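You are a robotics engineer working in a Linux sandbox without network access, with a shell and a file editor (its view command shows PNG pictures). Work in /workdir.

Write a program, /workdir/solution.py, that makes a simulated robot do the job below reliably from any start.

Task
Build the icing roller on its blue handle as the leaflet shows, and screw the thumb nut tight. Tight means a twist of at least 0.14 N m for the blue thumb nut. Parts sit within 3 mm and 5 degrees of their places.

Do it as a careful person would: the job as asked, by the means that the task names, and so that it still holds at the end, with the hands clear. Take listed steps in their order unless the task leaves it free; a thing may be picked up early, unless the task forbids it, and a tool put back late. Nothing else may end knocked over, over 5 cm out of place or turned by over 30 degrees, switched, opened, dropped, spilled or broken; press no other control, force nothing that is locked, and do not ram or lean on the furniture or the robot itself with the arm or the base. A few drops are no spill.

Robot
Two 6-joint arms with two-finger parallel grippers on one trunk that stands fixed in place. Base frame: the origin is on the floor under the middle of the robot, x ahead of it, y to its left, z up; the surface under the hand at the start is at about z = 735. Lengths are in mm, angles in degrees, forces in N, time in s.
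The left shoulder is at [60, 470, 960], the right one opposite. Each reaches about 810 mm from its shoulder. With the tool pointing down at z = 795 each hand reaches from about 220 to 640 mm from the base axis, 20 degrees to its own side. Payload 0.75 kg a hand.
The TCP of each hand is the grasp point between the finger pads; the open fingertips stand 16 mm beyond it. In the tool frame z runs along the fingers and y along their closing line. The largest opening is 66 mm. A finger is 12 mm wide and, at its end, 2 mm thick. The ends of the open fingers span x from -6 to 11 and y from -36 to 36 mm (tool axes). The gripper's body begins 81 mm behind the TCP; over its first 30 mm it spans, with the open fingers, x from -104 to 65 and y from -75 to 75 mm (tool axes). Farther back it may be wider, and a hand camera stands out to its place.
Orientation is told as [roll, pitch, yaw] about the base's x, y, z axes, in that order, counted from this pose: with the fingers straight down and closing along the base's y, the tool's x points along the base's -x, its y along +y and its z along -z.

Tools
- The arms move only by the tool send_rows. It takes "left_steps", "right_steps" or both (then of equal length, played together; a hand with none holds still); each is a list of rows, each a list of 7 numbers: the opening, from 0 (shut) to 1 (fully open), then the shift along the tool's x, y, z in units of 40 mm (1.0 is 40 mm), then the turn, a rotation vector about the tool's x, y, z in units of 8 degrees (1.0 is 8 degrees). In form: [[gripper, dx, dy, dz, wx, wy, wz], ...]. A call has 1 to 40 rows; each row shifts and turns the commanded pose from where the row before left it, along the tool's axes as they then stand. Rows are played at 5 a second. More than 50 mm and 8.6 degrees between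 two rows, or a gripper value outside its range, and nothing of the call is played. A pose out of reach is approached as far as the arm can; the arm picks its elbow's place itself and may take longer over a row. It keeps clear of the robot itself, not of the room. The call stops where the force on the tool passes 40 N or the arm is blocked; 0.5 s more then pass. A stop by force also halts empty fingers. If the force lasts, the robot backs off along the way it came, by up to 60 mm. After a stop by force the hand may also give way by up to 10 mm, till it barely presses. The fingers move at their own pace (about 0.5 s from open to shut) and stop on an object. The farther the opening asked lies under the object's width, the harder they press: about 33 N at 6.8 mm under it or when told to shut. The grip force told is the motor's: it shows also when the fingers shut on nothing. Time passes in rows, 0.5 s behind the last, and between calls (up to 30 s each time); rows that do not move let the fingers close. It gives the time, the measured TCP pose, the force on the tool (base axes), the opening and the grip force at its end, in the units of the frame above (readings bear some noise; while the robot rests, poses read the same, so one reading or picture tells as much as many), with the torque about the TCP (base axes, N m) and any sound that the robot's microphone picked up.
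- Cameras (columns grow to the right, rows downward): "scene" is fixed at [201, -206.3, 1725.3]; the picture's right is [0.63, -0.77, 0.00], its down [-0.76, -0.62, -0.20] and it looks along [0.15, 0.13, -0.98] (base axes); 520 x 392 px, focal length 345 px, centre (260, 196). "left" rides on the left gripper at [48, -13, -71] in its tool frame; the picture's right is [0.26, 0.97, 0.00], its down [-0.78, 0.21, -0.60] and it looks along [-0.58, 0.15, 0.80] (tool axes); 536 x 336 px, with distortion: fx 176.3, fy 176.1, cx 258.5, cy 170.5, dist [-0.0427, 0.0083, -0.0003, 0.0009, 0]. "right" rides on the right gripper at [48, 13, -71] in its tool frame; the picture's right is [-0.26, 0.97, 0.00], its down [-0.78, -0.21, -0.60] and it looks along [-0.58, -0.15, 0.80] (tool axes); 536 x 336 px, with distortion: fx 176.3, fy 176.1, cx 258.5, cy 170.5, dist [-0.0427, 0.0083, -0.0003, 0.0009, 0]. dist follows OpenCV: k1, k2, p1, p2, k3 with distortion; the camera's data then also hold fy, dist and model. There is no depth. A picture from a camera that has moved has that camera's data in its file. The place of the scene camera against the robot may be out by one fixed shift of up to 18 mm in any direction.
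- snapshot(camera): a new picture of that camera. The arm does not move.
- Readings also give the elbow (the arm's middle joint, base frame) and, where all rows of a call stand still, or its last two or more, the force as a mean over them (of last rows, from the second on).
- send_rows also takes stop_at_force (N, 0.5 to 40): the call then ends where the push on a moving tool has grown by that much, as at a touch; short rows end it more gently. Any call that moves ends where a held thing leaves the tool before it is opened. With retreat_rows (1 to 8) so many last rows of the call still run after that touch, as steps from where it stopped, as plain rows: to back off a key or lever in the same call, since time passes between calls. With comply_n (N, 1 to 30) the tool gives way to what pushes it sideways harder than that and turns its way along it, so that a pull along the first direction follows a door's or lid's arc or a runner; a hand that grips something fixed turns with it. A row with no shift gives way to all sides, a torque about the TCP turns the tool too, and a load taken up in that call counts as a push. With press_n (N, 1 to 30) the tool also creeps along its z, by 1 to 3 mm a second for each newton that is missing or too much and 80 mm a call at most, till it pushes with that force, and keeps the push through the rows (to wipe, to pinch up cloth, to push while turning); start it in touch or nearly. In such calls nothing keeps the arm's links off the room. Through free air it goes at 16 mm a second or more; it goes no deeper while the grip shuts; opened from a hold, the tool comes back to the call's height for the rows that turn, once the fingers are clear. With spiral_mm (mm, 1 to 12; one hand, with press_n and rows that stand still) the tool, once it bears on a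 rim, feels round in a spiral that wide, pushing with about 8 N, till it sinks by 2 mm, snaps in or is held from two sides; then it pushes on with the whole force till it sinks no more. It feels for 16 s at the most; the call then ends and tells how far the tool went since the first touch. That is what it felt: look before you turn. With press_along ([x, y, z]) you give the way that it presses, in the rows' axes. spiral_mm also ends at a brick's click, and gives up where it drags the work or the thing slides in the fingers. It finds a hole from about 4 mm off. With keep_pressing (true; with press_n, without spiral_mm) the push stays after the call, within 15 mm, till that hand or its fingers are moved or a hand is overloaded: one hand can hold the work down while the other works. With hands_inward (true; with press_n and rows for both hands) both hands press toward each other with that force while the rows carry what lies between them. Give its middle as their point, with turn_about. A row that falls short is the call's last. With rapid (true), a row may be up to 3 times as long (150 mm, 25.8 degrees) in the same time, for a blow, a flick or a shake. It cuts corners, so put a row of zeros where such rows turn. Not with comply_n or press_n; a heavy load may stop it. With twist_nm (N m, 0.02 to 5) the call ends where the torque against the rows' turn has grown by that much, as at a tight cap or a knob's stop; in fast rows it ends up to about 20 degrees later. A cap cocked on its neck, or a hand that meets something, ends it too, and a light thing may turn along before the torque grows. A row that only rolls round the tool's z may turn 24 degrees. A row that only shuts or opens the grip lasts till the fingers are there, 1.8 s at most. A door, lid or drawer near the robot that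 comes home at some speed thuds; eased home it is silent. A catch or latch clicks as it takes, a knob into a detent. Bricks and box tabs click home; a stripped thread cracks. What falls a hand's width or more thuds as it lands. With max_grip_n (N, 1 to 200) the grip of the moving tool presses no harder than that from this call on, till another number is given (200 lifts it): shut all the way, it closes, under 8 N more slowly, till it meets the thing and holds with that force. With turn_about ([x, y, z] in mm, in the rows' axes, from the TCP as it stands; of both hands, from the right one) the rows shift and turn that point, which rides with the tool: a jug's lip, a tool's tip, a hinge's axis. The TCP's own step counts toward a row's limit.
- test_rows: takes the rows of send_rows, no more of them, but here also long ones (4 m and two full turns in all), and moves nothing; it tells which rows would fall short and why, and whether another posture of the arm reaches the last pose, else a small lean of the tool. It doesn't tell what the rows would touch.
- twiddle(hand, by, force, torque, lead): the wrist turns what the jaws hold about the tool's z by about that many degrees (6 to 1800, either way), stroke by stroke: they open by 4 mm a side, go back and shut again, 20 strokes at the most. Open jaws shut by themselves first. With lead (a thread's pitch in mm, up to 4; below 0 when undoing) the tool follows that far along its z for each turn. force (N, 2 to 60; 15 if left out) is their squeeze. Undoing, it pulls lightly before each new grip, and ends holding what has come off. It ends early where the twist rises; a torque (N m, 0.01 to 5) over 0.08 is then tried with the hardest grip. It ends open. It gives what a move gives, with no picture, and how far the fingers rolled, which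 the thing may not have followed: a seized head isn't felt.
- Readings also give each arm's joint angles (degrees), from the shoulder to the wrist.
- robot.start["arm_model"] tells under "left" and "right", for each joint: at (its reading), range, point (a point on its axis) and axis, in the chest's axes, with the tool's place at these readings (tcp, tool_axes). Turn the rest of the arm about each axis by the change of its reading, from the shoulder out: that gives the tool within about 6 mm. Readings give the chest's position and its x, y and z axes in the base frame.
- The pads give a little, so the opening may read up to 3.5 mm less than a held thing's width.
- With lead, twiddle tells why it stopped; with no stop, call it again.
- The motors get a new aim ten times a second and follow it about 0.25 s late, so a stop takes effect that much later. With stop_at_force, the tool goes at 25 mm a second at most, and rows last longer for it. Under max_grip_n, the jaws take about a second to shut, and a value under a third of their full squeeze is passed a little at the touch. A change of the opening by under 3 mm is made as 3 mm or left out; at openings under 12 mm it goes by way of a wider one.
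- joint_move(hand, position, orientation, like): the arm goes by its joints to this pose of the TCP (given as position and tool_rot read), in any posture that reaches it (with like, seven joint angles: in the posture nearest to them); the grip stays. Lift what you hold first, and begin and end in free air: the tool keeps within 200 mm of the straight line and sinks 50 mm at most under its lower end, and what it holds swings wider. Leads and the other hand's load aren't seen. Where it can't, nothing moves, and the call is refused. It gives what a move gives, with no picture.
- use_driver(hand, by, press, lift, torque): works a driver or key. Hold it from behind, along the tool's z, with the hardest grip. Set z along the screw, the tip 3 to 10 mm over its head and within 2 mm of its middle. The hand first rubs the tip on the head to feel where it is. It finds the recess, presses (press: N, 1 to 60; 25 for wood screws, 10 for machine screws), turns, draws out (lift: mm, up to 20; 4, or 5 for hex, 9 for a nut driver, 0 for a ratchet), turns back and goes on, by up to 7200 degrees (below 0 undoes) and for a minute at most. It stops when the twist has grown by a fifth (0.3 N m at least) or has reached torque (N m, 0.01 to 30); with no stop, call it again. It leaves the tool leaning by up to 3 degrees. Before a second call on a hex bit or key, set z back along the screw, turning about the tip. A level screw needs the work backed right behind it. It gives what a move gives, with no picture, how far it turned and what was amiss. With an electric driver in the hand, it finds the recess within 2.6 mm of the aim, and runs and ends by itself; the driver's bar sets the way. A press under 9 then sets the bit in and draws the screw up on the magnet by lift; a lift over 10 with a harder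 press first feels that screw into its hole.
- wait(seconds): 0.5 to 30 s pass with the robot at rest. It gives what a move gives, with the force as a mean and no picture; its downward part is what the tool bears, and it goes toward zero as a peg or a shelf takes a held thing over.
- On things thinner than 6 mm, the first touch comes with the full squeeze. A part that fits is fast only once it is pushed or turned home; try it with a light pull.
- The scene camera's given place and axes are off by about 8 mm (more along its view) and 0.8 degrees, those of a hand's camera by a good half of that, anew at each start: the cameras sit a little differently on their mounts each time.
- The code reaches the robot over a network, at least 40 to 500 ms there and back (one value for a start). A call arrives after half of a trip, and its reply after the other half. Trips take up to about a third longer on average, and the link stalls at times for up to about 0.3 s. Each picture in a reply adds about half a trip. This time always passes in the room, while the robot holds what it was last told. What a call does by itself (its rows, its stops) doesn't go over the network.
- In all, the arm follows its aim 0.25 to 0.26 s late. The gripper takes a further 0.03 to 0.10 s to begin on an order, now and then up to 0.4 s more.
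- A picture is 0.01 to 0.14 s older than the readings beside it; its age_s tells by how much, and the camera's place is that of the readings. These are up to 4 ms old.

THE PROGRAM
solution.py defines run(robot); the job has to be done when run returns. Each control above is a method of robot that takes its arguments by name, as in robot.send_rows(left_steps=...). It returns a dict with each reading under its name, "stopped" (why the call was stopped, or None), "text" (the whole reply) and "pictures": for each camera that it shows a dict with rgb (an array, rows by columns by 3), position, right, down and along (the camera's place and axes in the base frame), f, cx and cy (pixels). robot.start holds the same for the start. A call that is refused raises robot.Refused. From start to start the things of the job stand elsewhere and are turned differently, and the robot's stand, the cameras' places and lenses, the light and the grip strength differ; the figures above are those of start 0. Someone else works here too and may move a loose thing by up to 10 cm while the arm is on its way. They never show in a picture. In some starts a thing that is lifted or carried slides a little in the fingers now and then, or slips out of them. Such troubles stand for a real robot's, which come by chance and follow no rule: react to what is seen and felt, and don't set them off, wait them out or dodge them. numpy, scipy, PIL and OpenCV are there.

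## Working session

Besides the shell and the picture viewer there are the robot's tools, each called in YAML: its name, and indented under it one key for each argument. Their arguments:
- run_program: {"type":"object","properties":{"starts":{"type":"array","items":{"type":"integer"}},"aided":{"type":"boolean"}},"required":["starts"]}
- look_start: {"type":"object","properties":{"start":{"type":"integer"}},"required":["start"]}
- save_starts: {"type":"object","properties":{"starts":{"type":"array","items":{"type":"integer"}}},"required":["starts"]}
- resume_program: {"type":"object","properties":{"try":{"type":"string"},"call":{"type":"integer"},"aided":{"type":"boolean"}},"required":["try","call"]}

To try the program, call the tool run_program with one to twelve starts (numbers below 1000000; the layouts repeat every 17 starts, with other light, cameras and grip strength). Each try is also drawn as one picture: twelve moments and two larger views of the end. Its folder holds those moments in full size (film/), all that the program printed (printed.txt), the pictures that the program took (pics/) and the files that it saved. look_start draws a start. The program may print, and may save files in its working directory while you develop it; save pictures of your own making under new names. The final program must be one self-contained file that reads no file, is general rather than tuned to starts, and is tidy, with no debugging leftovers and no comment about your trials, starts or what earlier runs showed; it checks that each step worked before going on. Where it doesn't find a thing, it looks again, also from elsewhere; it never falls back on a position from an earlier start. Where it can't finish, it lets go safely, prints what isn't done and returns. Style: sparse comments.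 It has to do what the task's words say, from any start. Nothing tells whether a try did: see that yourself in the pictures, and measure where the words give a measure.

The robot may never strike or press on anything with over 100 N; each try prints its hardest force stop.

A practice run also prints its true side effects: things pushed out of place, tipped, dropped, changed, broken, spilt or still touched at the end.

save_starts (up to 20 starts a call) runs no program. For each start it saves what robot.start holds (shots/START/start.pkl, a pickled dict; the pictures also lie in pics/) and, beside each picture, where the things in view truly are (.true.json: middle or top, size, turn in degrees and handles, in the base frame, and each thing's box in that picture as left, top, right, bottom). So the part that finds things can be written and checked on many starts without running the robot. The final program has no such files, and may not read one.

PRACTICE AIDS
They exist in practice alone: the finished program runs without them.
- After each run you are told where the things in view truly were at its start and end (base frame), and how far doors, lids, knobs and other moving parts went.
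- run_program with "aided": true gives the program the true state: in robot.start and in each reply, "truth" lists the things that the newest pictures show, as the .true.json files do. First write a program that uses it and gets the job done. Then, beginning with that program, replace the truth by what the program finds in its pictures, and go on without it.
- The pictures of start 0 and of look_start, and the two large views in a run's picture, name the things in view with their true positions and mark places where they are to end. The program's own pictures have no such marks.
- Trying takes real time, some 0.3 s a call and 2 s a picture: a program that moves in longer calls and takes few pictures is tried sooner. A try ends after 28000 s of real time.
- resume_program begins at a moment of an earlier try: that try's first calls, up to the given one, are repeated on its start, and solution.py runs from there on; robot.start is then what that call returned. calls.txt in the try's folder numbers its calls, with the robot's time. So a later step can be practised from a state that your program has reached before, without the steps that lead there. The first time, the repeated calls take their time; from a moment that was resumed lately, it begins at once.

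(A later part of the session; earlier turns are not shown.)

```bash
J=/tmp/bash_jobs.1000/1c50612f46d0; cat $J/rc 2>/dev/null; cat $J/stdout; cat $J/stderr | tail -5; ps aux | grep -c "ev2\|replay"; cd /workdir; md5sum solution.py src.py dev/src_v18.py
```

```text
0
0.6647664072365442
014_start1 58 white true 1 [ 1.1 11.9] -0 0.80 | [ 1.1 12.1] -1 0.87 | [ 1.1 12.1] -1 0.88 | [ 1.1 12. ] -1 0.89
014_start1 74 white true 0 [ 0.6 11.2] -0 0.67 | [ 0.6 11.4] -1 0.77 | [ 0.6 11.4] -1 0.76 | [ 0.6 11.4] -1 0.78
014_start1 79 white true 0 [ 0.6 11.2] -0 0.65 | [ 0.6 11.3] -1 0.76 | [ 0.6 11.3] -1 0.75 | [ 0.6 11.3] -1 0.74
014_start1 102 pink true 0 [ 1.6 15.2] -0 0.73 | [ 1.5 15.5] -2 0.75 | [ 1.5 15.6] -2 0.78 | [ 2.5 12.7] 46 0.53
014_start1 107 pink true 0 [ 1.6 15.2] -0 0.68 | [ 1.5 15.5] -2 0.77 | [ 1.5 15.6] -2 0.80 | [ 2.5 12.5] 47 0.45
014_start1 242 white true 0 [ 0.4 12.4] -0 0.69 | [ 0.4 12.7] -2 0.80 | [ 0.4 12.7] -2 0.80 | [ 0.4 12.7] -2 0.80
014_start1 248 white true 0 [ 0.4 12.4] -0 0.65 | [ 0.4 12.7] -1 0.73 | [ 0.4 12.7] -1 0.73 | [ 0.4 12.6] -1 0.69
014_start12 46 white true 0 [ 2.1 13.8] -0 0.65 | [ 2.1 14.1] -2 0.82 | [ 2.  14.2] -2 0.81 | [ 2.1 14.1] -1 0.80
014_start12 123 teal true 0 [-0.2 13.2] -0 0.56 | [-0.3 13.3] -1 0.63 | [-0.3 13.3] -1 0.64 | [-0.3 13.3] -1 0.63
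014_start12 126 teal true 0 [-0.3 13.3] -0 0.60 | [-0.3 13.5] -1 0.62 | [-0.3 13.5] -2 0.65 | [-0.3 13.5] -2 0.64
014_start12 202 white true 0 [ 2.4 12.2] -0 0.61 | [ 2.4 12.4] -2 0.68 | [ 2.4 12.4] -2 0.69 | [ 2.4 12.4] -1 0.69
014_start12 207 white true 0 [ 2.5 12. ] -0 0.59 | [ 2.5 12.3] -2 0.66 | [ 2.5 12.3] -2 0.62 | [ 2.5 12.3] -2 0.66
014_start2 72 white true 0 [ 2.1 16.2] -0 0.63 | [ 2.1 16.4] -1 0.71 | [ 2.1 16.4] -1 0.71 | [ 1.1 16.3] 40 0.51
014_start2 75 white true 0 [ 2.1 16. ] -0 0.71 | [ 2.1 16.4] -1 0.82 | [ 2.1 16.4] -1 0.83 | [ 3.9 12.6] 40 0.45
014_start2 152 teal true 0 [ 0.5 10.9] -0 0.78 | [ 0.4 11.1] -2 0.91 | [ 0.4 11.2] -2 0.92 | [ 0.4 11.1] -2 0.90
014_start2 159 teal true 0 [ 0.5 10.9] -0 0.76 | [ 0.4 11.1] -2 0.88 | [ 0.5 11.1] -2 0.87 | [ 0.4 11.1] -2 0.84
014_start2 215 purple true 0 [ 1.4 10.6] -0 0.66 | [ 1.6 10.7] -2 0.71 | [ 1.6 10.8] -3 0.75 | [ 1.7 10.7] -2 0.72
014_start2 235 white true 0 [ 1.7 13.3] -0 0.77 | [ 1.7 13.5] -1 0.90 | [ 1.7 13.5] -1 0.89 | [ 1.7 13.5] -1 0.91
014_start2 239 white true 0 [ 1.7 13.4] -0 0.80 | [ 1.7 13.5] -1 0.89 | [ 1.6 13.7] -1 0.88 | [ 1.7 13.5] -1 0.91
014_start2 270 blue true 0 [ 2.  11.3] -0 0.80 | [ 2.  11.4] -1 0.84 | [ 0.5 13.2] -3 0.86 | [ 6.3 -6.4] 48 0.60
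014_start4 39 white true 0 [ 1.6 14.7] -1 0.66 | [ 1.6 14.8] -1 0.68 | [ 1.6 15.1] -2 0.76 | [-1.4 16.6] 31 0.76
014_start5 40 white true 1 [ 2.3 13.5] -0 0.69 | [ 2.2 13.7] -1 0.74 | [ 2.1 13.8] -1 0.73 | [ 2.2 13.8] -1 0.78
014_start5 46 white true 1 [ 2.3 13.5] -0 0.69 | [ 2.1 13.9] -1 0.77 | [ 2.1 13.9] -1 0.76 | [ 2.1 13.9] -1 0.77
014_start6 78 white true 0 [ 0.5 11.2] -0 0.78 | [ 0.5 11.4] -1 0.83 | [ 0.5 11.4] -2 0.87 | [ 0.4 11.4] -1 0.81
014_start6 80 white true 0 [ 0.5 11.1] -0 0.71 | [ 0.5 11.3] -2 0.83 | [ 0.5 11.4] -2 0.84 | [ 0.5 11.3] -2 0.82
014_start6 105 pink true 0 [ 2.7 16.8] -0 0.78 | [ 2.4 17.4] -1 0.84 | [ 2.4 17.4] -1 0.84 | [6.  9.4] 32 0.47
014_start6 134 black true 0 [ 2.5 13.9] -0 0.52 | [ 2.5 13.8] -1 0.55 | [5.4 7.2] -40 0.57 | [ 7.1 -2. ] 49 0.47
014_start6 160 teal true 0 [ 1.2 12.8] -0 0.71 | [ 1.1 13.2] -2 0.85 | [ 1.2 13.1] -2 0.85 | [ 1.2 13.1] -2 0.85
014_start6 196 black true 0 [ 1.9 13.3] -0 0.53 | [ 2.1 13. ] -1 0.54 | [ 2.8 12.1] 0 0.43 | [ 8.7 -5.9] 52 0.59
014_start6 244 white true 1 [ 0.8 11. ] -0 0.70 | [ 0.8 11.3] -2 0.88 | [ 0.8 11.3] -2 0.87 | [ 0.8 11.4] -2 0.86
014_start6 268 blue true 0 [ 1.  13.2] -0 0.57 | [ 1.2 13. ] -2 0.59 | [-3.  14.6] -19 0.62 | [-16.4  21.3] 50 0.60
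014_start6 275 blue true 0 [ 1.3 12.8] -0 0.60 | [ 1.3 12.9] -2 0.65 | [-4.6 13.1] -32 0.71 | [-10.8  13.4] 59 0.45
014_start6 281 blue true 0 [ 1.  13.1] 0 0.76 | [ 1. 13.] 1 0.73 | [-0.8 15.2] -3 0.86 | [ 6.7 -6.7] 49 0.51
015_start11 40 white true 0 [ 0.3 15.4] -0 0.66 | [ 0.1 15.7] -1 0.71 | [ 0.1 15.9] -2 0.73 | [-0.8 14.9] 38 0.66
015_start11 78 pink true 0 [-0.  13.7] -0 0.76 | [-0.3 14.2] -1 0.84 | [-0.3 14.3] -2 0.83 | [-7.5  8. ] 32 0.42
015_start11 126 teal true 0 [ 0.  11.6] -0 0.68 | [-0.  11.9] -2 0.76 | [-0.1 11.8] -1 0.76 | [-0.  11.8] -1 0.74
015_start11 133 teal true 0 [ 0.1 11.5] -0 0.67 | [ 0.1 11.8] -2 0.82 | [ 0.  11.8] -2 0.74 | [ 0.  11.7] -1 0.71
015_start11 162 black true 1 [ 1.2 11.2] -0 0.53 | [ 1.3 11.2] -1 0.54 | [4.2 4.9] -39 0.61 | [ 7.1 -5.4] 50 0.47
015_start11 193 purple true 0 [ 1.  10.5] -0 0.68 | [ 1.  10.7] -2 0.72 | [ 1.  10.7] -2 0.74 | [ 1.  10.7] -2 0.72
015_start11 197 purple true 0 [ 1.  10.4] -0 0.60 | [ 1.  10.6] -3 0.72 | [ 1.  10.6] -3 0.72 | [ 1.  10.6] -3 0.71
015_start11 250 blue true 0 [ 1.8 12.5] -0 0.64 | [ 1.8 12.6] -1 0.65 | [-0.4 15.1] -4 0.68 | [-10.9   9.5] 47 0.94
015_start4 67 pink true 0 [ 1.6 12.9] -0 0.60 | [ 1.6 13. ] -2 0.67 | [ 1.8 11.9] -36 0.49 | [ 1.6 13. ] -2 0.66
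015_start4 70 pink true 0 [ 1.7 12.8] -0 0.64 | [ 1.7 12.9] -2 0.70 | [ 1.8 11.9] -36 0.48 | [ 1.7 13. ] -2 0.70
015_start4 145 teal true 0 [ 1.7 11.3] -0 0.64 | [ 1.6 11.5] -1 0.73 | [ 1.3 11.6] -42 0.50 | [ 1.7 11.4] -1 0.71
015_start4 148 teal true 0 [ 1.8 11.2] -0 0.66 | [ 1.6 11.6] -1 0.74 | [ 1.7 10.9] -40 0.47 | [ 1.6 11.6] -1 0.73
015_start4 223 white true 0 [ 0.6 12.3] -0 0.69 | [ 0.6 12.4] -1 0.71 | [ 0.7 12.3] -1 0.70 | [ 0.6 12.4] -1 0.76
015_start4 257 blue true 0 [ 1.4 12.2] -0 0.51 | [ 1.4 12.2] -2 0.58 | [ 1.  12.7] -3 0.60 | [-23.2  20.6] 53 0.66
015_start5 42 white true 0 [ 2.1 12.7] -0 0.66 | [ 2.  13.1] -2 0.78 | [ 2.  13.1] -2 0.78 | [ 2. 13.] -1 0.79
015_start5 47 white true 0 [ 2.  12.8] -0 0.64 | [ 1.9 13.1] -2 0.77 | [ 1.9 13.2] -2 0.76 | [ 1.9 13.2] -2 0.78
015_start5 87 pink true 0 [-0.5 12.3] -0 0.34 | [-6.  31.2] 6 0.53 | [-5.  29.4] -35 0.61 | [-4.8  9. ] 51 0.44
015_start5 100 pink true 1 [ 2.9 20.5] -0 0.61 | [ 2.2 21.4] -2 0.74 | [ 2.2 21.5] -2 0.78 | [ 2.3 21.3] -2 0.73
015_start5 102 pink true 1 [ 2.2 21.2] -0 0.69 | [ 2.2 21.3] -1 0.73 | [ 2.1 21.4] -2 0.76 | [ 2.1 21.3] -1 0.73
015_start5 123 pink true 0 [ 1.1 11.8] -0 0.66 | [ 1.  12.2] -3 0.72 | [ 1.  12.2] -3 0.71 | [ 1.  12.1] -2 0.68
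015_start5 128 pink true 0 [ 1.5 11.5] -0 0.64 | [ 1.2 12. ] -2 0.73 | [ 1.1 12.1] -3 0.76 | [ 1.2 12. ] -2 0.70
015_start5 181 teal true 0 [ 1.7 12.5] -0 0.64 | [ 1.7 12.8] -2 0.79 | [ 1.7 12.8] -2 0.79 | [ 1.7 12.8] -2 0.79
015_start5 183 teal true 0 [ 1.8 12.5] -0 0.70 | [ 1.7 12.8] -2 0.82 | [ 1.7 12.8] -2 0.80 | [ 1.7 12.8] -2 0.80
015_start5 263 white true 0 [ 1.3 13.1] -0 0.66 | [ 1.2 13.5] -2 0.78 | [ 1.2 13.4] -2 0.78 | [ 1.2 13.4] -2 0.81
015_start5 270 white true 0 [ 1.3 13.1] -0 0.67 | [ 1.3 13.4] -2 0.80 | [ 1.3 13.4] -2 0.77 | [ 1.3 13.4] -2 0.82
015_start5 291 blue true 0 [ 0.7 12.4] -0 0.63 | [ 0.7 12.5] -1 0.67 | [ 0.7 12.5] -1 0.70 | [0.5 1.2] 46 0.53
015_start5 297 blue true 0 [ 0.9 12.3] -0 0.66 | [ 0.9 12.3] -1 0.66 | [ 0.8 12.4] -1 0.69 | [-5.8  7.4] 46 0.74
015_start7 80 pink true 0 [ 2.1 12.8] -0 0.61 | [ 2.1 13. ] -2 0.66 | [ 2.  13.1] -2 0.65 | [ 2.1 13. ] -2 0.68
015_start7 137 teal true 1 [ 0.4 12. ] -0 0.71 | [ 0.3 12.4] -2 0.83 | [ 0.2 12.4] -2 0.85 | [ 0.3 12.3] -2 0.82
015_start7 141 teal true 0 [ 0.3 12. ] -0 0.67 | [ 0.3 12.4] -2 0.81 | [ 0.2 12.5] -2 0.81 | [ 0.3 12.4] -2 0.79
015_start7 208 purple true 0 [ 2.  12.1] -0 0.56 | [ 1.9 12.4] -2 0.61 | [ 1.9 12.4] -2 0.62 | [ 1.9 12.5] -2 0.63
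015_start7 237 white true 0 [ 0.8 12.2] -0 0.67 | [ 0.6 12.5] -1 0.72 | [ 0.6 12.5] -2 0.71 | [ 0.6 12.5] -1 0.73
015_start8 214 white true 0 [ 1.3 11.7] -0 0.68 | [ 1.3 12. ] -1 0.77 | [ 1.3 12. ] -1 0.78 | [ 1.2 12. ] -1 0.79
015_start9 40 white true 0 [ 0.8 11.5] -0 0.64 | [ 0.8 11.8] -2 0.70 | [ 0.8 11.8] -2 0.69 | [ 0.8 11.7] -2 0.70
015_start9 45 white true 0 [ 0.8 11.4] -0 0.69 | [ 0.9 11.6] -1 0.75 | [ 0.9 11.6] -1 0.75 | [ 0.9 11.6] -1 0.73
015_start9 68 pink true 0 [ 0.6 12.3] -0 0.61 | [ 0.7 12.5] -2 0.67 | [ 0.7 12.5] -2 0.67 | [ 0.8 12.4] -2 0.67
015_start9 71 pink true 0 [ 0.6 12.4] -0 0.57 | [ 0.7 12.5] -2 0.62 | [ 0.8 12.4] -2 0.61 | [ 0.8 12.4] -2 0.63
015_start9 127 teal true 0 [ 1.9 13.1] 0 0.63 | [ 1.9 13.1] 1 0.62 | [ 2.3 12.6] 1 0.71 | [ 2.6 12.2] 2 0.60
015_start9 196 white true 0 [ 2.1 10.7] -0 0.68 | [ 2.1 10.8] -2 0.81 | [ 2.1 10.8] -2 0.80 | [ 2.1 10.8] -2 0.82
015_start9 200 white true 0 [ 2.1 10.7] -0 0.66 | [ 2.1 10.9] -2 0.77 | [ 2.1 10.9] -2 0.78 | [ 2.1 10.9] -2 0.79
015_start9 221 blue true 0 [ 1.5 12.4] 0 0.57 | [ 1.5 12.4] 0 0.57 | [-3.7 12.4] -30 0.55 | [0.1 0.1] 51 0.74
015_start9 225 blue true 0 [ 1.4 12.3] -0 0.62 | [ 1.4 12.3] -0 0.60 | [-3.8 12.3] -31 0.55 | [-11.4   9.3] 49 0.89
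016_start13 43 white true 0 [ 1.7 12.5] -0 0.80 | [ 1.6 12.9] -2 0.87 | [ 1.6 12.9] -2 0.87 | [ 1.7 12.3] 43 0.37
016_start14 41 white true 0 [ 1.6 13.1] -0 0.72 | [ 1.6 13.3] -1 0.82 | [ 1.6 13.3] -1 0.81 | [ 1.6 13.3] -1 0.83
016_start14 121 teal true 0 [ 1.  12.9] -0 0.71 | [ 1.1 13. ] -2 0.75 | [ 0.9 12.7] 2 0.74 | [ 1. 13.] -1 0.76
016_start14 183 purple true 1 [ 2.5 11.3] -0 0.65 | [ 2.4 11.9] -3 0.71 | [ 2.4 11.8] -3 0.73 | [ 2.4 11.9] -3 0.70
016_start14 209 white true 0 [ 0.8 11.3] -0 0.72 | [ 0.8 11.5] -1 0.80 | [ 0.8 11.5] -1 0.80 | [ 0.8 11.5] -1 0.82
016_start15 58 white true 0 [ 0.2 12.3] -0 0.70 | [ 0.2 12.5] -1 0.76 | [ 0.2 12.4] -1 0.75 | [ 0.2 12.5] -1 0.77
016_start15 63 white true 0 [ 0.2 12.2] -0 0.70 | [ 0.2 12.4] -1 0.76 | [ 0.2 12.4] -1 0.75 | [ 0.2 12.4] -1 0.76
016_start15 88 pink true 0 [-0.1 12.1] -0 0.53 | [-0.1 12.3] -2 0.59 | [-0.1 12.4] -2 0.58 | [-0.1 12.4] -2 0.59
016_start15 144 teal true 0 [-0. 12.] -0 0.61 | [-0.3 12.4] -2 0.71 | [-0.3 12.5] -2 0.73 | [-0.2 12.4] -2 0.73
016_start15 146 teal true 0 [-0.  11.9] -0 0.59 | [-0.1 12.1] -2 0.71 | [-0.  12.1] -2 0.69 | [-0.  12.1] -2 0.70
016_start15 192 purple true 0 [ 1.4 11.1] -0 0.61 | [ 1.3 11.3] -1 0.69 | [ 1.3 11.2] -1 0.67 | [ 1.3 11.3] -1 0.67
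016_start15 219 white true 0 [ 1.2 12.3] -0 0.70 | [ 1.2 12.6] -2 0.77 | [ 1.2 12.6] -2 0.80 | [ 1.2 12.6] -2 0.79
016_start15 223 white true 0 [ 1.2 12.2] -0 0.65 | [ 1.2 12.6] -2 0.77 | [ 1.2 12.6] -2 0.76 | [ 1.2 12.6] -2 0.74
016_start15 242 blue true 0 [ 2.1 12.9] -0 0.56 | [ 2.1 13. ] -2 0.63 | [-3.1 12.3] -33 0.58 | [-13.6  18.3] 50 0.63
016_start16 67 pink true 0 [-0.3 14.1] -0 0.70 | [-0.5 14.5] -2 0.70 | [-0.6 14.8] -2 0.77 | [1.  9.9] 44 0.53
016_start16 87 pink true 0 [ 1.4 11.4] -0 0.53 | [ 1.4 11.9] -3 0.70 | [ 1.4 11.9] -3 0.68 | [ 1.4 11.8] -3 0.66
016_start16 91 pink true 0 [ 1.4 11.4] -0 0.58 | [ 1.4 11.9] -3 0.74 | [ 1.3 11.9] -3 0.74 | [ 1.4 11.9] -3 0.72
016_start16 142 teal true 0 [-0.1 11.9] -0 0.70 | [-0.1 12.3] -2 0.73 | [-0.1 12.3] -2 0.75 | [-0.1 12.3] -2 0.73
016_start16 144 teal true 0 [-0.1 12. ] -0 0.69 | [-0.1 12.2] -2 0.77 | [-0.1 12.2] -2 0.78 | [-0.1 12.2] -2 0.76
016_start16 190 purple true 1 [ 2.6 15.3] -0 0.70 | [ 2.6 15.6] -2 0.78 | [ 2.6 15.6] -2 0.78 | [ 3.2 13.4] 45 0.41
016_start16 195 purple true 0 [ 2.7 15.3] -0 0.69 | [ 2.6 15.6] -2 0.82 | [ 2.6 15.6] -2 0.82 | [ 5.7 -3.9] 39 0.35
016_start16 217 white true 1 [ 1.2 12.5] -0 0.68 | [ 1.2 12.7] -1 0.76 | [ 1.2 12.7] -1 0.77 | [ 7.4 16.7] 57 0.29
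016_start16 219 white true 0 [ 1.2 12.5] -0 0.67 | [ 1.1 12.8] -2 0.81 | [ 1.1 12.8] -1 0.80 | [ 1.2 12.8] -1 0.82
016_start16 248 blue true 0 [ 0.6 12.2] -0 0.66 | [ 0.7 12.2] -2 0.77 | [ 0.7 12.2] -2 0.80 | [ 3.6 -2.9] 46 0.46
016_start22 83 pink true 0 [-0.5 13.5] -0 0.58 | [-0.6 14. ] -3 0.69 | [-0.6 14. ] -3 0.69 | [-0.6 14. ] -3 0.67
016_start22 87 pink true 0 [-0.5 13.5] -0 0.57 | [-0.6 13.9] -2 0.66 | [-0.6 13.9] -3 0.66 | [3.6 6.4] 50 0.43
016_start22 138 teal true 0 [ 1.2 12.2] -0 0.62 | [ 1.1 12.5] -2 0.64 | [ 1.  12.6] -2 0.69 | [ 0.9 12.6] -2 0.64
016_start22 193 purple true 0 [-0.6 12.1] -0 0.77 | [-0.7 12.4] -1 0.80 | [-0.7 12.3] -1 0.82 | [1.5 7.8] 45 0.52
016_start22 225 white true 1 [ 1.4 11.4] -0 0.62 | [ 1.3 11.6] -1 0.68 | [ 1.3 11.6] -1 0.64 | [ 1.4 11.6] -1 0.68
016_start22 232 white true 0 [ 1.3 11.4] -0 0.62 | [ 1.3 11.6] -1 0.69 | [ 1.2 11.7] -1 0.62 | [ 1.3 11.6] -1 0.68
016_start22 254 blue true 0 [ 0.9 12.6] 0 0.56 | [ 1.  12.6] -1 0.58 | [ 0.4 13.2] -2 0.50 | [-5.4  4.5] 49 0.66
016_start25 39 white true 0 [ 1.6 10.3] -0 0.66 | [ 1.6 10.6] -1 0.77 | [ 1.6 10.6] -1 0.71 | [ 1.5 10.6] -1 0.78
016_start25 41 white true 0 [ 1.8 10.1] -0 0.72 | [ 1.6 10.4] -1 0.80 | [ 1.6 10.5] -1 0.78 | [ 1.6 10.5] -1 0.80
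016_start25 126 teal true 0 [ 1.9 15.3] -0 0.72 | [ 1.7 15.8] -1 0.80 | [ 1.4 21.1] -36 0.39 | [ 1.7 15.8] -2 0.77
016_start25 182 purple true 0 [ 1.6 11.3] -0 0.71 | [ 1.4 11.7] -2 0.77 | [1.9 9.8] -38 0.56 | [ 1.4 11.7] -2 0.77
016_start25 208 white true 0 [ 1.2 13. ] -0 0.72 | [ 1.2 13.2] -1 0.78 | [ 1.2 13.2] -1 0.79 | [ 1.2 13.2] -1 0.78
016_start25 244 blue true 0 [ 0.8 12.9] -0 0.67 | [ 0.7 13.1] -2 0.69 | [-0.5 14.6] -4 0.72 | [ 0.7 13.1] -1 0.73
017_start13 122 black true 0 [ 0.2 11.7] -0 0.43 | [ 0.4 11.4] -1 0.48 | [3.  4.9] -37 0.53 | [ 7.6 -7.9] 51 0.55
017_start13 150 teal true 0 [ 0.7 13.6] -0 0.70 | [ 0.7 13.9] -2 0.79 | [ 0.6 13.9] -2 0.76 | [ 0.6 13.9] -2 0.76
017_start13 250 blue true 0 [ 1.8 13.5] -0 0.60 | [ 1.8 13.5] -0 0.63 | [ 0.1 15.6] -4 0.71 | [ 1.8 13.5] -0 0.62
017_start17 66 pink true 0 [ 1.  12.3] -0 0.48 | [ 1.1 12.3] -3 0.52 | [ 1.5 10.3] -34 0.54 | [ 1.1 12.3] -3 0.53
017_start17 231 white true 0 [ 2.5 13.9] -0 0.68 | [ 2.4 14.5] -1 0.73 | [ 2.4 14.6] -1 0.75 | [-5.4  4.6] 33 0.43
017_start17 252 blue true 0 [ 1.  12.2] -0 0.54 | [ 1.1 12.1] -0 0.56 | [-0.1 13.5] 1 0.60 | [ 1.1 12.2] -1 0.56
017_start17 258 blue true 0 [ 1.3 12. ] -0 0.64 | [ 1.2 12. ] -1 0.66 | [-0.8 14.7] -5 0.75 | [5.5 6.1] 6 0.71
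017_start18 43 white true 0 [ 2.2 13.3] -0 0.76 | [ 2.2 13.5] -1 0.84 | [ 2.1 13.6] -1 0.85 | [ 2.2 13.5] -1 0.86
017_start18 56 white true 0 [ 1.7 13.1] -0 0.66 | [ 1.6 13.5] -1 0.75 | [ 1.6 13.4] -1 0.74 | [ 1.6 13.5] -2 0.73
017_start18 60 white true 0 [ 1.7 13.2] -0 0.62 | [ 1.6 13.5] -1 0.74 | [ 1.6 13.5] -1 0.69 | [ 1.6 13.5] -1 0.69
017_start18 82 pink true 0 [ 0.1 12.6] -0 0.68 | [ 0.  12.9] -2 0.80 | [ 0.  12.9] -2 0.81 | [1.5 9.8] 48 0.54
017_start18 87 pink true 0 [ 0.2 12.5] -0 0.67 | [ 0.1 12.8] -2 0.79 | [ 0.1 12.8] -2 0.81 | [1.3 9.5] 47 0.55
017_start18 159 black true 0 [ 1.9 12.3] -0 0.45 | [ 2.1 12.1] -1 0.50 | [4.4 6.5] -39 0.57 | [ 6.8 -3.7] 50 0.48
017_start18 162 black true 0 [ 1.8 12.4] -0 0.49 | [ 1.8 12.4] -0 0.49 | [4.5 6.4] -39 0.61 | [ 7.  -3.6] 51 0.40
017_start18 213 white true 0 [ 2.1 14. ] -0 0.67 | [ 2.  14.4] -2 0.75 | [ 2.  14.3] -2 0.77 | [ 2.  14.3] -2 0.78
017_start18 217 white true 0 [ 2. 14.] -0 0.61 | [ 2.  14.4] -2 0.75 | [ 2.  14.4] -2 0.74 | [ 2.  14.4] -2 0.74
017_start18 236 blue true 0 [ 1.2 12.3] -0 0.47 | [ 1.3 12.1] -2 0.56 | [-0.8 14.3] -6 0.56 | [ 1.4 11.9] -2 0.55
017_start19 44 white true 0 [ 0.3 14.2] -0 0.67 | [ 0.2 14.6] -1 0.88 | [ 0.2 14.7] -1 0.85 | [ 1.7 10.8] 40 0.43
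017_start19 118 teal true 0 [ 2.1 10.6] -0 0.67 | [ 2.1 10.8] -2 0.78 | [ 2.2 10.7] -1 0.76 | [ 2.2 10.7] -1 0.75
017_start19 125 teal true 0 [ 2.1 10.7] -0 0.66 | [ 2.1 10.9] -2 0.78 | [ 1.8 11.7] -37 0.43 | [ 2.1 10.9] -2 0.80
< truncated lines 136-184 >
... 1.1 12.8] -1 0.70
018_start28 196 black true 0 [ 0.2 14.7] 0 0.61 | [ 0.3 14.1] 2 0.70 | [ 3.1 10.1] -41 0.48 | [ 0.3 14. ] 3 0.69
018_start28 239 purple true 0 [ 2.5 11.8] -0 0.53 | [ 2.4 11.9] -0 0.50 | [ 3.2 11.2] -2 0.61 | [ 2.4 11.8] -0 0.51
018_start28 368 blue true 1 [ 2.  12.9] -0 0.60 | [ 1.9 13. ] -0 0.58 | [ 1.5 13.5] -1 0.57 | [ 0.8 15. ] 60 0.68
018_start28 379 blue true 0 [ 1.9 13.1] -0 0.64 | [ 1.9 13.2] -2 0.77 | [ 2. 13.] -2 0.74 | [ 2.  13.1] -2 0.76
018_start29 53 white true 0 [ 1.8 13.7] -0 0.78 | [ 1.8 13.9] -2 0.88 | [ 1.8 13.8] -2 0.88 | [ 1.8 13.9] -2 0.88
018_start29 60 white true 0 [ 1.7 13.7] -0 0.74 | [ 1.7 13.9] -2 0.83 | [ 1.7 13.9] -2 0.82 | [ 1.7 13.9] -2 0.82
018_start29 81 pink true 0 [-0.2 13. ] -0 0.66 | [-0.2 13.3] -2 0.74 | [-0.2 13.3] -3 0.72 | [-0.2 13.2] -2 0.74
018_start29 84 pink true 0 [-0.2 13. ] -0 0.65 | [-0.2 13.2] -2 0.74 | [-0.2 13.3] -2 0.73 | [-0.2 13.2] -2 0.75
018_start29 150 teal true 0 [ 0.9 12.5] -0 0.71 | [ 0.8 12.7] -2 0.79 | [ 0.7 12.8] -2 0.81 | [ 0.8 12.7] -1 0.77
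018_start29 293 blue true 0 [2.  9.3] -0 0.56 | [1.5 9.8] -2 0.60 | [-3.8 10.5] -29 0.68 | [-15.1  16.6] 51 0.71
018_start29 300 blue true 0 [1.9 9.4] -0 0.63 | [1.5 9.9] -1 0.69 | [-4.2 11. ] -29 0.69 | [-13.1   9.6] 46 0.57
018_start30 39 white true 0 [ 0.2 12.5] -0 0.68 | [ 0.1 12.9] -2 0.77 | [ 0.1 12.9] -2 0.77 | [5.  4.8] 41 0.34
018_start30 46 white true 0 [ 0.3 12.4] -0 0.69 | [ 0.2 12.8] -1 0.74 | [ 0.2 12.8] -1 0.74 | [ 1.  10.8] 40 0.41
018_start38 142 teal true 0 [ 1.8 12. ] -0 0.60 | [ 1.7 12.2] -1 0.64 | [ 1.7 12.3] -1 0.65 | [ 1.7 12.3] -1 0.64
018_start38 164 black true 0 [-1.4 15.3] 0 0.43 | [-1.5 15.2] -2 0.43 | [-1.5 14.1] -8 0.50 | [ 0.1 15.1] 12 0.48
018_start38 228 white true 1 [ 1.7 12.8] -0 0.62 | [ 1.6 13.2] -2 0.67 | [ 1.5 13.4] -2 0.65 | [ 1.6 13.3] -2 0.70
019_start57 42 white true 0 [ 1.2 12. ] -0 0.72 | [ 1.1 12.3] -1 0.79 | [ 1.1 12.3] -1 0.79 | [1.5 9.2] 49 0.31
019_start57 127 teal true 0 [ 0.2 12.8] -0 0.66 | [ 0.1 13.1] -2 0.71 | [ 0.1 13.1] -2 0.73 | [ 0.1 13. ] -2 0.72
019_start57 134 teal true 0 [ 0.1 12.8] -0 0.64 | [ 0.1 13. ] -2 0.71 | [ 0.1 13. ] -2 0.72 | [ 0.1 13. ] -2 0.69
019_start57 211 white true 0 [ 0.9 12.2] -0 0.63 | [ 0.8 12.6] -2 0.74 | [ 0.8 12.5] -2 0.74 | [ 0.8 12.6] -2 0.74
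019_start57 218 white true 0 [ 0.9 12.2] -0 0.69 | [ 0.8 12.5] -1 0.80 | [ 0.8 12.6] -2 0.76 | [ 0.8 12.5] -1 0.80
019_start57 251 blue true 0 [ 1.  13.4] -0 0.68 | [ 1.  13.5] -2 0.76 | [ 0.9 13.5] -1 0.77 | [ 3.8 -2.2] 48 0.49
019_start58 164 teal true 0 [ 0.3 12.3] -0 0.64 | [ 0.3 12.4] -2 0.72 | [ 0.2 12.6] -2 0.74 | [ 0.2 12.3] -0 0.66
019_start58 241 purple true 0 [ 1.8 11.3] -0 0.58 | [ 1.8 11.4] -1 0.63 | [ 2.4 10.9] -2 0.69 | [ 1.8 11.4] -1 0.62
019_start58 271 white true 0 [ 2.6 11.9] -0 0.67 | [ 2.6 12. ] -1 0.72 | [2.9 7.8] -18 0.40 | [ 2.6 12. ] -1 0.73
019_start58 302 blue true 0 [ 1.8 11.2] -0 0.72 | [ 1.8 11.1] -2 0.74 | [-0.1 13.7] -7 0.78 | [ 5.6 -8.1] 52 0.47
019_start59 44 white true 0 [ 1.2 11.8] -0 0.70 | [ 1.2 12. ] -1 0.80 | [ 1.3 11.9] -1 0.75 | [ 1.2 12. ] -1 0.79
019_start59 66 pink true 0 [-0. 13.] -0 0.70 | [-0.1 13.3] -1 0.75 | [-0.1 13.2] -1 0.77 | [ 1.1 11.4] 47 0.41
019_start59 126 teal true 0 [ 1.5 13.4] -0 0.58 | [ 1.4 13.8] -1 0.75 | [ 1.4 13.9] -1 0.73 | [3.1 8.8] 33 0.47
019_start59 225 blue true 1 [ 1.5 11.4] -0 0.67 | [ 1.5 11.4] -1 0.70 | [-1.3 14.8] -6 0.75 | [ 6.6 -7.6] 50 0.54
019_start59 238 blue true 0 [ 1.2 11.6] -0 0.46 | [ 1.3 11.6] -2 0.59 | [-0.4 13.6] -5 0.61 | [ 1.2 11.7] -2 0.58
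019_start60 65 pink true 0 [ 2.7 11.8] -0 0.70 | [ 2.6 12.2] -2 0.76 | [ 2.6 12.3] -3 0.83 | [ 2.5 12.1] -1 0.74
019_start60 71 pink true 0 [ 2.6 11.9] -0 0.68 | [ 2.6 12.2] -2 0.76 | [ 2.5 12.3] -3 0.81 | [ 2.6 12.2] -2 0.76
019_start60 149 black true 0 [ 1.  13.2] 0 0.50 | [ 1.9 12.7] 5 0.54 | [-0.5 12.6] -14 0.52 | [ 1.3 13.1] 2 0.58
019_start60 176 purple true 0 [ 2.2 12.3] -0 0.67 | [ 2.  12.7] -2 0.70 | [ 2.  12.8] -2 0.74 | [ 2.  12.7] -2 0.70
019_start60 196 white true 1 [ 1.2 11. ] -0 0.74 | [ 1.2 11.2] -2 0.84 | [ 1.2 11.3] -2 0.84 | [ 1.2 11.2] -2 0.84
019_start60 201 white true 0 [ 1.1 11.3] -1 0.80 | [ 1.2 11.3] -2 0.88 | [ 1.1 11.3] -2 0.89 | [ 1.2 11.3] -2 0.89
019_start60 225 blue true 0 [ 1.1 11.2] -0 0.79 | [ 1.1 11.2] -0 0.79 | [-0.6 13.1] -4 0.82 | [-4.9  1.5] 47 0.85
019_start61 41 white true 0 [ 1.6 14.6] -0 0.64 | [ 1.5 15.1] -1 0.76 | [ 1.4 15.1] -2 0.74 | [ 3.1 11.3] 40 0.37
019_start61 48 white true 0 [ 1.5 14.8] -0 0.70 | [ 1.4 15.2] -2 0.78 | [ 1.4 15.2] -2 0.78 | [-1.6 -1.6] 35 0.34
019_start61 127 teal true 0 [ 0.2 11. ] -0 0.63 | [ 0.1 11.4] -2 0.79 | [0.5 9.3] -37 0.59 | [ 0.2 11.3] -2 0.75
019_start61 134 teal true 0 [ 0.3 11. ] -0 0.66 | [ 0.2 11.2] -2 0.74 | [0.5 9.5] -38 0.54 | [ 0.3 11.2] -2 0.75
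019_start61 141 teal true 0 [ 0.  11.2] -0 0.60 | [ 0.1 11.5] -2 0.73 | [0.6 9.2] -38 0.57 | [ 0.  11.5] -2 0.70
019_start61 228 white true 0 [ 0.7 11.6] -0 0.70 | [ 0.7 11.8] -1 0.73 | [ 2.8 10.7] -8 0.42 | [ 0.7 11.8] -2 0.76
019_start61 269 blue true 1 [ 2.2 14.7] -0 0.79 | [ 2.1 14.7] -2 0.80 | [-0.  17.6] -5 0.84 | [ 2.  14.8] -2 0.79
019_start62 68 pink true 0 [ 1.5 14.9] -0 0.76 | [ 1.5 15.3] -2 0.82 | [ 1.4 15.5] -2 0.85 | [0.2 1.1] 34 0.45
019_start62 70 pink true 0 [ 1.5 15.2] -2 0.88 | [ 1.5 15.3] -2 0.91 | [ 1.5 15.4] -2 0.93 | [-5.6  8.1] 34 0.47
019_start62 122 teal true 0 [ 0.5 11.2] -0 0.71 | [ 0.5 11.3] -2 0.84 | [ 0.5 11.3] -2 0.84 | [ 0.5 11.3] -2 0.84
019_start62 134 teal true 0 [ 0.4 11.2] -0 0.71 | [ 0.3 11.5] -2 0.81 | [ 0.3 11.5] -1 0.78 | [ 0.3 11.5] -2 0.78
019_start62 140 teal true 0 [ 0.6 11.1] -0 0.65 | [ 0.5 11.3] -2 0.79 | [ 0.4 11.3] -2 0.77 | [ 0.5 11.3] -2 0.79
019_start62 161 black true 0 [ 1.1 12.1] -0 0.51 | [ 1.2 11.9] -1 0.54 | [3.5 6.1] -38 0.53 | [ 7.3 -6.2] 51 0.56
019_start62 164 black true 1 [ 1.  12.2] -0 0.52 | [ 1.1 12.1] -1 0.55 | [3.4 6.2] -38 0.60 | [ 7.1 -5.6] 52 0.50
019_start62 194 purple true 0 [ 2.9 12. ] -0 0.69 | [ 2.8 12.3] -2 0.79 | [ 3.  10.8] -38 0.56 | [ 2.8 12.3] -2 0.75
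019_start62 214 white true 0 [ 2.1 12.8] -0 0.74 | [ 2.1 13. ] -1 0.82 | [ 2.1 12.9] -1 0.80 | [ 2.1 13. ] -1 0.83
019_start62 239 blue true 1 [ 0.6 13.6] -0 0.71 | [ 0.5 13.7] -1 0.73 | [-5.6 15.1] -31 0.70 | [-11.7  10.3] 48 0.89
020_start63 46 white true 0 [ 2.  13.4] -0 0.66 | [ 2.  13.7] -1 0.79 | [ 2.  13.7] -1 0.80 | [ 3.8 10.1] 40 0.45
020_start63 68 pink true 0 [ 0.3 13.9] -0 0.59 | [ 0.3 14.3] -2 0.69 | [ 0.3 14.3] -2 0.72 | [-4.   2.6] 40 0.36
020_start63 73 pink true 0 [ 0.3 13.9] -0 0.57 | [ 0.2 14.3] -2 0.66 | [ 0.2 14.4] -2 0.70 | [ 1.7 11.4] 47 0.47
020_start63 119 teal true 0 [ 2.9 12.2] -0 0.64 | [ 2.  13.3] -2 0.73 | [ 2.  13.3] -2 0.73 | [ 1.9 13.3] -2 0.69
020_start63 126 teal true 0 [ 2.  12.9] -0 0.52 | [ 2.  13.2] -2 0.71 | [ 1.9 13.3] -2 0.69 | [ 1.9 13.3] -2 0.67
020_start63 226 blue true 0 [ 1.8 12.5] -0 0.62 | [ 1.6 12.8] -1 0.67 | [ 1.6 12.8] -1 0.67 | [ 1.6 12.8] -1 0.66
020_start63 233 blue true 0 [ 1.5 12.9] -0 0.62 | [ 1.5 12.9] -2 0.66 | [ 1.5 12.9] -2 0.67 | [-3.9  6.1] 45 0.52
020_start64 43 white true 0 [ 1.9 10.9] -0 0.61 | [ 1.9 11.2] -2 0.78 | [ 1.9 11.3] -2 0.77 | [2.7 8.8] 51 0.27
020_start64 45 white true 0 [ 2.  10.9] -0 0.61 | [ 2.  11.2] -1 0.76 | [ 1.9 11.3] -2 0.72 | [ 2.  11.2] -1 0.76
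020_start64 142 teal true 0 [ 2.3 13.6] -0 0.71 | [ 2.1 14. ] -2 0.80 | [ 2.1 14.1] -2 0.84 | [ 2.1 14. ] -2 0.82
020_start64 147 teal true 0 [ 2.2 13.6] -0 0.67 | [ 2.1 14. ] -2 0.84 | [ 2.1 14. ] -2 0.85 | [ 2.1 14. ] -2 0.84
020_start64 227 white true 0 [ 1.4 11.2] -0 0.64 | [ 1.3 11.7] -2 0.75 | [ 1.3 11.7] -2 0.75 | [ 1.3 11.7] -2 0.76
020_start64 248 blue true 0 [ 0.6 11.3] -0 0.64 | [ 0.5 11.5] -1 0.62 | [ 0.5 11.5] -1 0.62 | [0.3 0. ] 46 0.75
020_start64 254 blue true 0 [ 1.5 10.5] -0 0.67 | [ 1.3 10.7] -1 0.73 | [ 1.3 10.6] -1 0.73 | [ 4.6 -4.4] 46 0.51
020_start64 264 blue true 0 [ 0.6 11.4] -0 0.62 | [ 0.5 11.5] -1 0.64 | [ 0.5 11.6] -1 0.64 | [-2.2  2.7] 46 0.71
020_start65 99 black true 0 [ 1.3 14.2] -0 0.55 | [ 1.3 14.2] -1 0.60 | [ 1.4 14.2] -1 0.60 | [ 4.2 -0.7] 44 0.53
020_start65 237 blue true 0 [ 1.9 11.4] -1 0.83 | [ 1.8 11.6] -2 0.88 | [ 0.5 13.3] -5 0.93 | [ 1.7 11.6] -2 0.85
020_start66 54 white true 0 [ 2.  12.4] -0 0.68 | [ 2.  12.6] -1 0.77 | [ 2.  12.6] -1 0.76 | [ 2.  12.7] -1 0.78
020_start66 57 white true 0 [ 2.1 12.4] -0 0.68 | [ 2.1 12.5] -1 0.79 | [ 2.  12.6] -1 0.81 | [ 8.7 15.3] 59 0.48
020_start66 87 pink true 0 [ 1. 13.] -0 0.52 | [ 1. 13.] -0 0.52 | [ 1.  13.2] -2 0.58 | [ 1.  13.1] -1 0.49
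020_start66 116 black true 0 [-1.  10.5] 0 0.50 | [-1.  10.4] 2 0.55 | [-1.  10.5] 2 0.55 | [-1.8  1.9] 45 0.34
020_start66 142 teal true 0 [ 1.5 12.4] -0 0.62 | [ 1.3 12.7] -1 0.71 | [ 1.3 12.7] -1 0.71 | [ 1.4 12.6] -1 0.71
020_start66 146 teal true 0 [ 1.2 12.7] -0 0.57 | [ 1.2 12.9] -1 0.65 | [ 1.2 12.8] -1 0.69 | [ 1.2 12.8] -1 0.64
020_start66 196 purple true 0 [ 1.6 11.3] -0 0.57 | [ 1.6 11.5] -1 0.61 | [ 1.6 11.6] -3 0.64 | [ 1.6 11.6] -2 0.63
020_start66 199 purple true 0 [ 1.7 11.3] -0 0.52 | [ 1.7 11.5] -3 0.57 | [ 1.7 11.5] -3 0.58 | [ 1.7 11.5] -3 0.58
020_start66 220 white true 0 [ 2.3 11.2] -0 0.63 | [ 2.2 11.4] -1 0.69 | [ 2.3 11.4] -1 0.70 | [ 2.2 11.5] -1 0.74
020_start66 222 white true 0 [ 2.3 11.2] -0 0.61 | [ 2.3 11.4] -1 0.72 | [ 2.2 11.5] -2 0.69 | [ 2.3 11.4] -1 0.74
020_start67 41 white true 1 [ 0.9 12.5] -0 0.68 | [ 0.9 12.7] -2 0.84 | [ 0.9 12.7] -2 0.83 | [ 1.  12.6] -2 0.84
020_start67 69 pink true 0 [ 0.1 15.2] -0 0.67 | [ 0.1 15.6] -2 0.79 | [ 0.  15.6] -2 0.77 | [ 0.  13.7] 40 0.49
020_start67 113 black true 0 [-0.1 14.4] -0 0.52 | [-0.3 14.6] 2 0.65 | [-7.7 18.9] -32 0.49 | [-0.3 14.6] 2 0.63
020_start67 137 teal true 0 [ 1.5 13.8] -0 0.73 | [ 1.4 14.2] -2 0.83 | [ 1.4 14.1] -2 0.84 | [ 1.4 14.2] -2 0.80
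020_start67 141 teal true 0 [ 1.5 13.9] -0 0.76 | [ 1.3 14.2] -2 0.81 | [ 1.3 14.2] -3 0.84 | [ 1.3 14.2] -2 0.79
020_start67 193 purple true 0 [ 0.8 12.4] -0 0.78 | [ 0.6 12.7] -1 0.82 | [ 0.7 12.6] -1 0.84 | [ 0.7 12.7] -1 0.84
020_start67 221 white true 1 [ 2.2 12.6] -0 0.80 | [ 2.2 12.7] -1 0.83 | [ 2.2 12.7] -1 0.83 | [ 2.2 12.7] -1 0.86
020_start67 225 white true 0 [ 2.3 12.6] -0 0.83 | [ 2.2 12.7] -1 0.90 | [ 2.2 12.7] -1 0.89 | [ 2.2 12.7] -1 0.89
020_start67 247 blue true 1 [ 0.5 12.6] 0 0.76 | [ 0.5 12.6] 0 0.76 | [-1.1 14.6] -3 0.83 | [ 0.5 12.5] 0 0.75
020_start67 254 blue true 0 [ 0.4 12.8] 0 0.77 | [ 0.4 12.8] 0 0.77 | [-1.1 14.7] -3 0.84 | [ 0.5 12.6] 0 0.77
020_start68 46 white true 0 [ 0.9 13.1] -0 0.77 | [ 0.8 13.7] -2 0.96 | [ 0.8 13.7] -2 0.96 | [-5.5  2.5] 32 0.41
020_start68 67 pink true 0 [-0.  11.1] -0 0.67 | [-0.1 11.3] -1 0.70 | [-0.2 11.4] -2 0.77 | [-0.  11.2] -2 0.72
020_start68 138 teal true 0 [ 0.7 12.2] -0 0.76 | [ 0.6 12.5] -2 0.85 | [ 0.6 12.5] -2 0.88 | [ 0.6 12.4] -2 0.86
020_start68 250 blue true 0 [ 2.5 11.4] -0 0.62 | [ 2.2 11.6] -1 0.62 | [ 1.  13.2] -4 0.69 | [ 2.3 11.6] -1 0.61
026_start26 39 white true 0 [ 1.  11.4] -0 0.70 | [ 1.  11.8] -2 0.78 | [ 1.  11.7] -2 0.79 | [ 1.  11.8] -2 0.77
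026_start26 42 white true 0 [ 1.1 11.4] -0 0.69 | [ 1.1 11.6] -2 0.76 | [ 1.1 11.6] -2 0.76 | [ 1.1 11.6] -2 0.77
026_start26 47 white true 1 [ 1.3 11.2] -0 0.70 | [ 1.3 11.4] -1 0.78 | [ 1.3 11.4] -1 0.79 | [ 1.3 11.4] -1 0.78
026_start26 110 black true 39 [4.2 6.2] -0 0.54 | [4.7 5.3] 1 0.49 | [3.2 5.4] -12 0.59 | [ 0.3 11.7] 38 0.63
026_start26 113 black true 39 [4.2 6.1] -0 0.52 | [4.1 6.1] -0 0.53 | [3.1 5.5] -13 0.56 | [ 0.3 11.7] 38 0.63
026_start26 120 black true 39 [4.2 6.2] -0 0.56 | [4.1 6.2] -0 0.57 | [3.1 5.4] -13 0.58 | [ 0.4 11.5] 38 0.62
026_start26 123 black true 39 [4.2 6.1] -0 0.59 | [4.4 5.8] 1 0.56 | [3.2 5.3] -13 0.59 | [ 0.3 11.6] 38 0.66
026_start26 200 black true 39 [4.2 6. ] -0 0.54 | [4.1 6.1] -1 0.54 | [3.2 5.4] -12 0.51 | [ 0.2 11.8] 37 0.64
026_start26 254 teal true 0 [ 2.4 11.4] -0 0.62 | [ 2.6 11.4] -5 0.64 | [ 1.4 11. ] -29 0.60 | [ 2.7 11.3] -5 0.68
026_start26 261 teal true 41 [ 0.3 13.4] -0 0.44 | [2.6 2.2] -14 0.43 | [ 4.1 15.6] -31 0.45 | [1.3 9.4] 42 0.88
026_start26 324 purple true 55 [-0.6 15.5] -0 0.43 | [10.9 23.3] -11 0.50 | [ 1.8 23.5] -61 0.52 | [-2.1  6.4] 54 0.78
026_start27 51 white true 1 [ 1.9 15.5] -0 0.63 | [ 1.8 16. ] -1 0.73 | [ 1.7 16. ] -1 0.73 | [-2.1  0.9] 34 0.29
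026_start27 54 white true 0 [ 1.8 15.6] -0 0.60 | [ 1.7 16.1] -1 0.68 | [ 1.7 16.1] -2 0.69 | [-5.1  4.6] 34 0.30
026_start27 60 white true 0 [ 1.8 15.6] -0 0.59 | [ 1.6 16.3] -2 0.68 | [ 1.6 16.3] -2 0.69 | [ 1.2 15.2] 39 0.40
026_start27 65 white true 0 [ 1.8 15.6] -0 0.59 | [ 1.6 16.2] -2 0.71 | [ 1.6 16.2] -2 0.70 | [ 1.1 15.6] 39 0.39
026_start27 168 teal true 0 [ 0.8 11.3] -0 0.54 | [ 0.7 11.6] -2 0.69 | [ 0.7 11.6] -2 0.67 | [ 0.7 11.6] -2 0.65
026_start27 274 white true 0 [ 1.5 11.8] -0 0.61 | [ 1.4 12.1] -2 0.67 | [ 1.5 12.1] -2 0.69 | [ 1.4 12.1] -2 0.70
026_start27 281 white true 0 [ 1.6 11.8] -0 0.66 | [ 1.5 12. ] -2 0.74 | [ 1.5 12. ] -2 0.74 | [ 1.5 12. ] -2 0.74
026_start27 305 blue true 0 [ 0.7 13.4] -0 0.61 | [ 0.6 13.5] -1 0.63 | [-5.4 14.2] -33 0.46 | [-10.7   9.3] 49 0.85
026_start29 44 white true 0 [ 1.2 13.7] -0 0.80 | [ 1.2 14. ] -1 0.87 | [ 1.2 14. ] -1 0.86 | [3.  9.7] 45 0.43
026_start29 51 white true 0 [ 1.4 13.4] -0 0.73 | [ 1.3 13.7] -2 0.88 | [ 1.3 13.7] -2 0.87 | [3.2 9.5] 44 0.47
026_start29 137 teal true 0 [ 1.6 11.7] -0 0.72 | [ 1.6 11.9] -3 0.82 | [ 1.7 11.8] -3 0.77 | [ 1.5 11.9] -2 0.85
026_start29 141 teal true 0 [ 1.5 11.8] -0 0.67 | [ 1.6 12. ] -3 0.75 | [ 1.4 12.2] -3 0.78 | [ 1.5 12. ] -2 0.78
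026_start29 172 black true 0 [ 0.9 14.8] 0 0.58 | [ 0.8 15. ] 1 0.61 | [-3.9 17.9] -23 0.47 | [ 1.  14.8] 1 0.63
026_start29 230 white true 0 [ 1.2 11.2] -0 0.73 | [ 1.2 11.4] -2 0.84 | [ 1.2 11.4] -2 0.84 | [ 1.2 11.4] -2 0.82
026_start30 39 white true 0 [ 1.2 13.4] -0 0.66 | [ 1.1 13.8] -1 0.77 | [ 1.1 13.8] -1 0.73 | [ 0.2 14. ] 40 0.44
026_start30 120 black true 0 [ 0.6 10.5] -0 0.45 | [ 0.6 10.5] -0 0.45 | [4.  3.8] -39 0.52 | [ 5.6 -4.8] 50 0.42
026_start30 142 teal true 0 [-0.2 11.2] -0 0.71 | [-0.4 11.6] -1 0.76 | [-0.4 11.6] -1 0.77 | [-0.4 11.6] -1 0.72
026_start30 146 teal true 0 [-0.3 11.2] -0 0.62 | [-0.5 11.6] -2 0.69 | [-0.5 11.6] -2 0.72 | [-0.4 11.5] -1 0.71
026_start30 274 blue true 0 [ 1.3 11.5] 0 0.59 | [ 1.3 11.5] -0 0.61 | [-4.8 11.8] -34 0.44 | [-10.9   6.6] 46 0.81
026_start30 280 blue true 0 [ 1.7 11.2] -0 0.68 | [ 1.6 11.3] -1 0.67 | [ 0.3 12.8] -3 0.74 | [ 1.6 11.3] -1 0.67
white 190 kept share [58. 59. 70.] far gain [ 7. 16. 19.]
pink 96 kept share [34. 51. 68.] far gain [ 4. 16. 27.]
black 190 kept share [36. 41. 54.] far gain [-4.  9. 13.]
teal 97 kept share [52. 52. 67.] far gain [ 6. 17. 20.]
purple 88 kept share [50. 52. 67.] far gain [ 2. 11. 13.]
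blue 140 kept share [46. 52. 64.] far gain [ 2. 28. 36.]
1
4203729899dec1cc120e391e3720dca4  solution.py
3e38fa7780b21539105e597e759f9765  src.py
5e9a95a3a412b45c2f060cbb71ee280a  dev/src_v18.py
```

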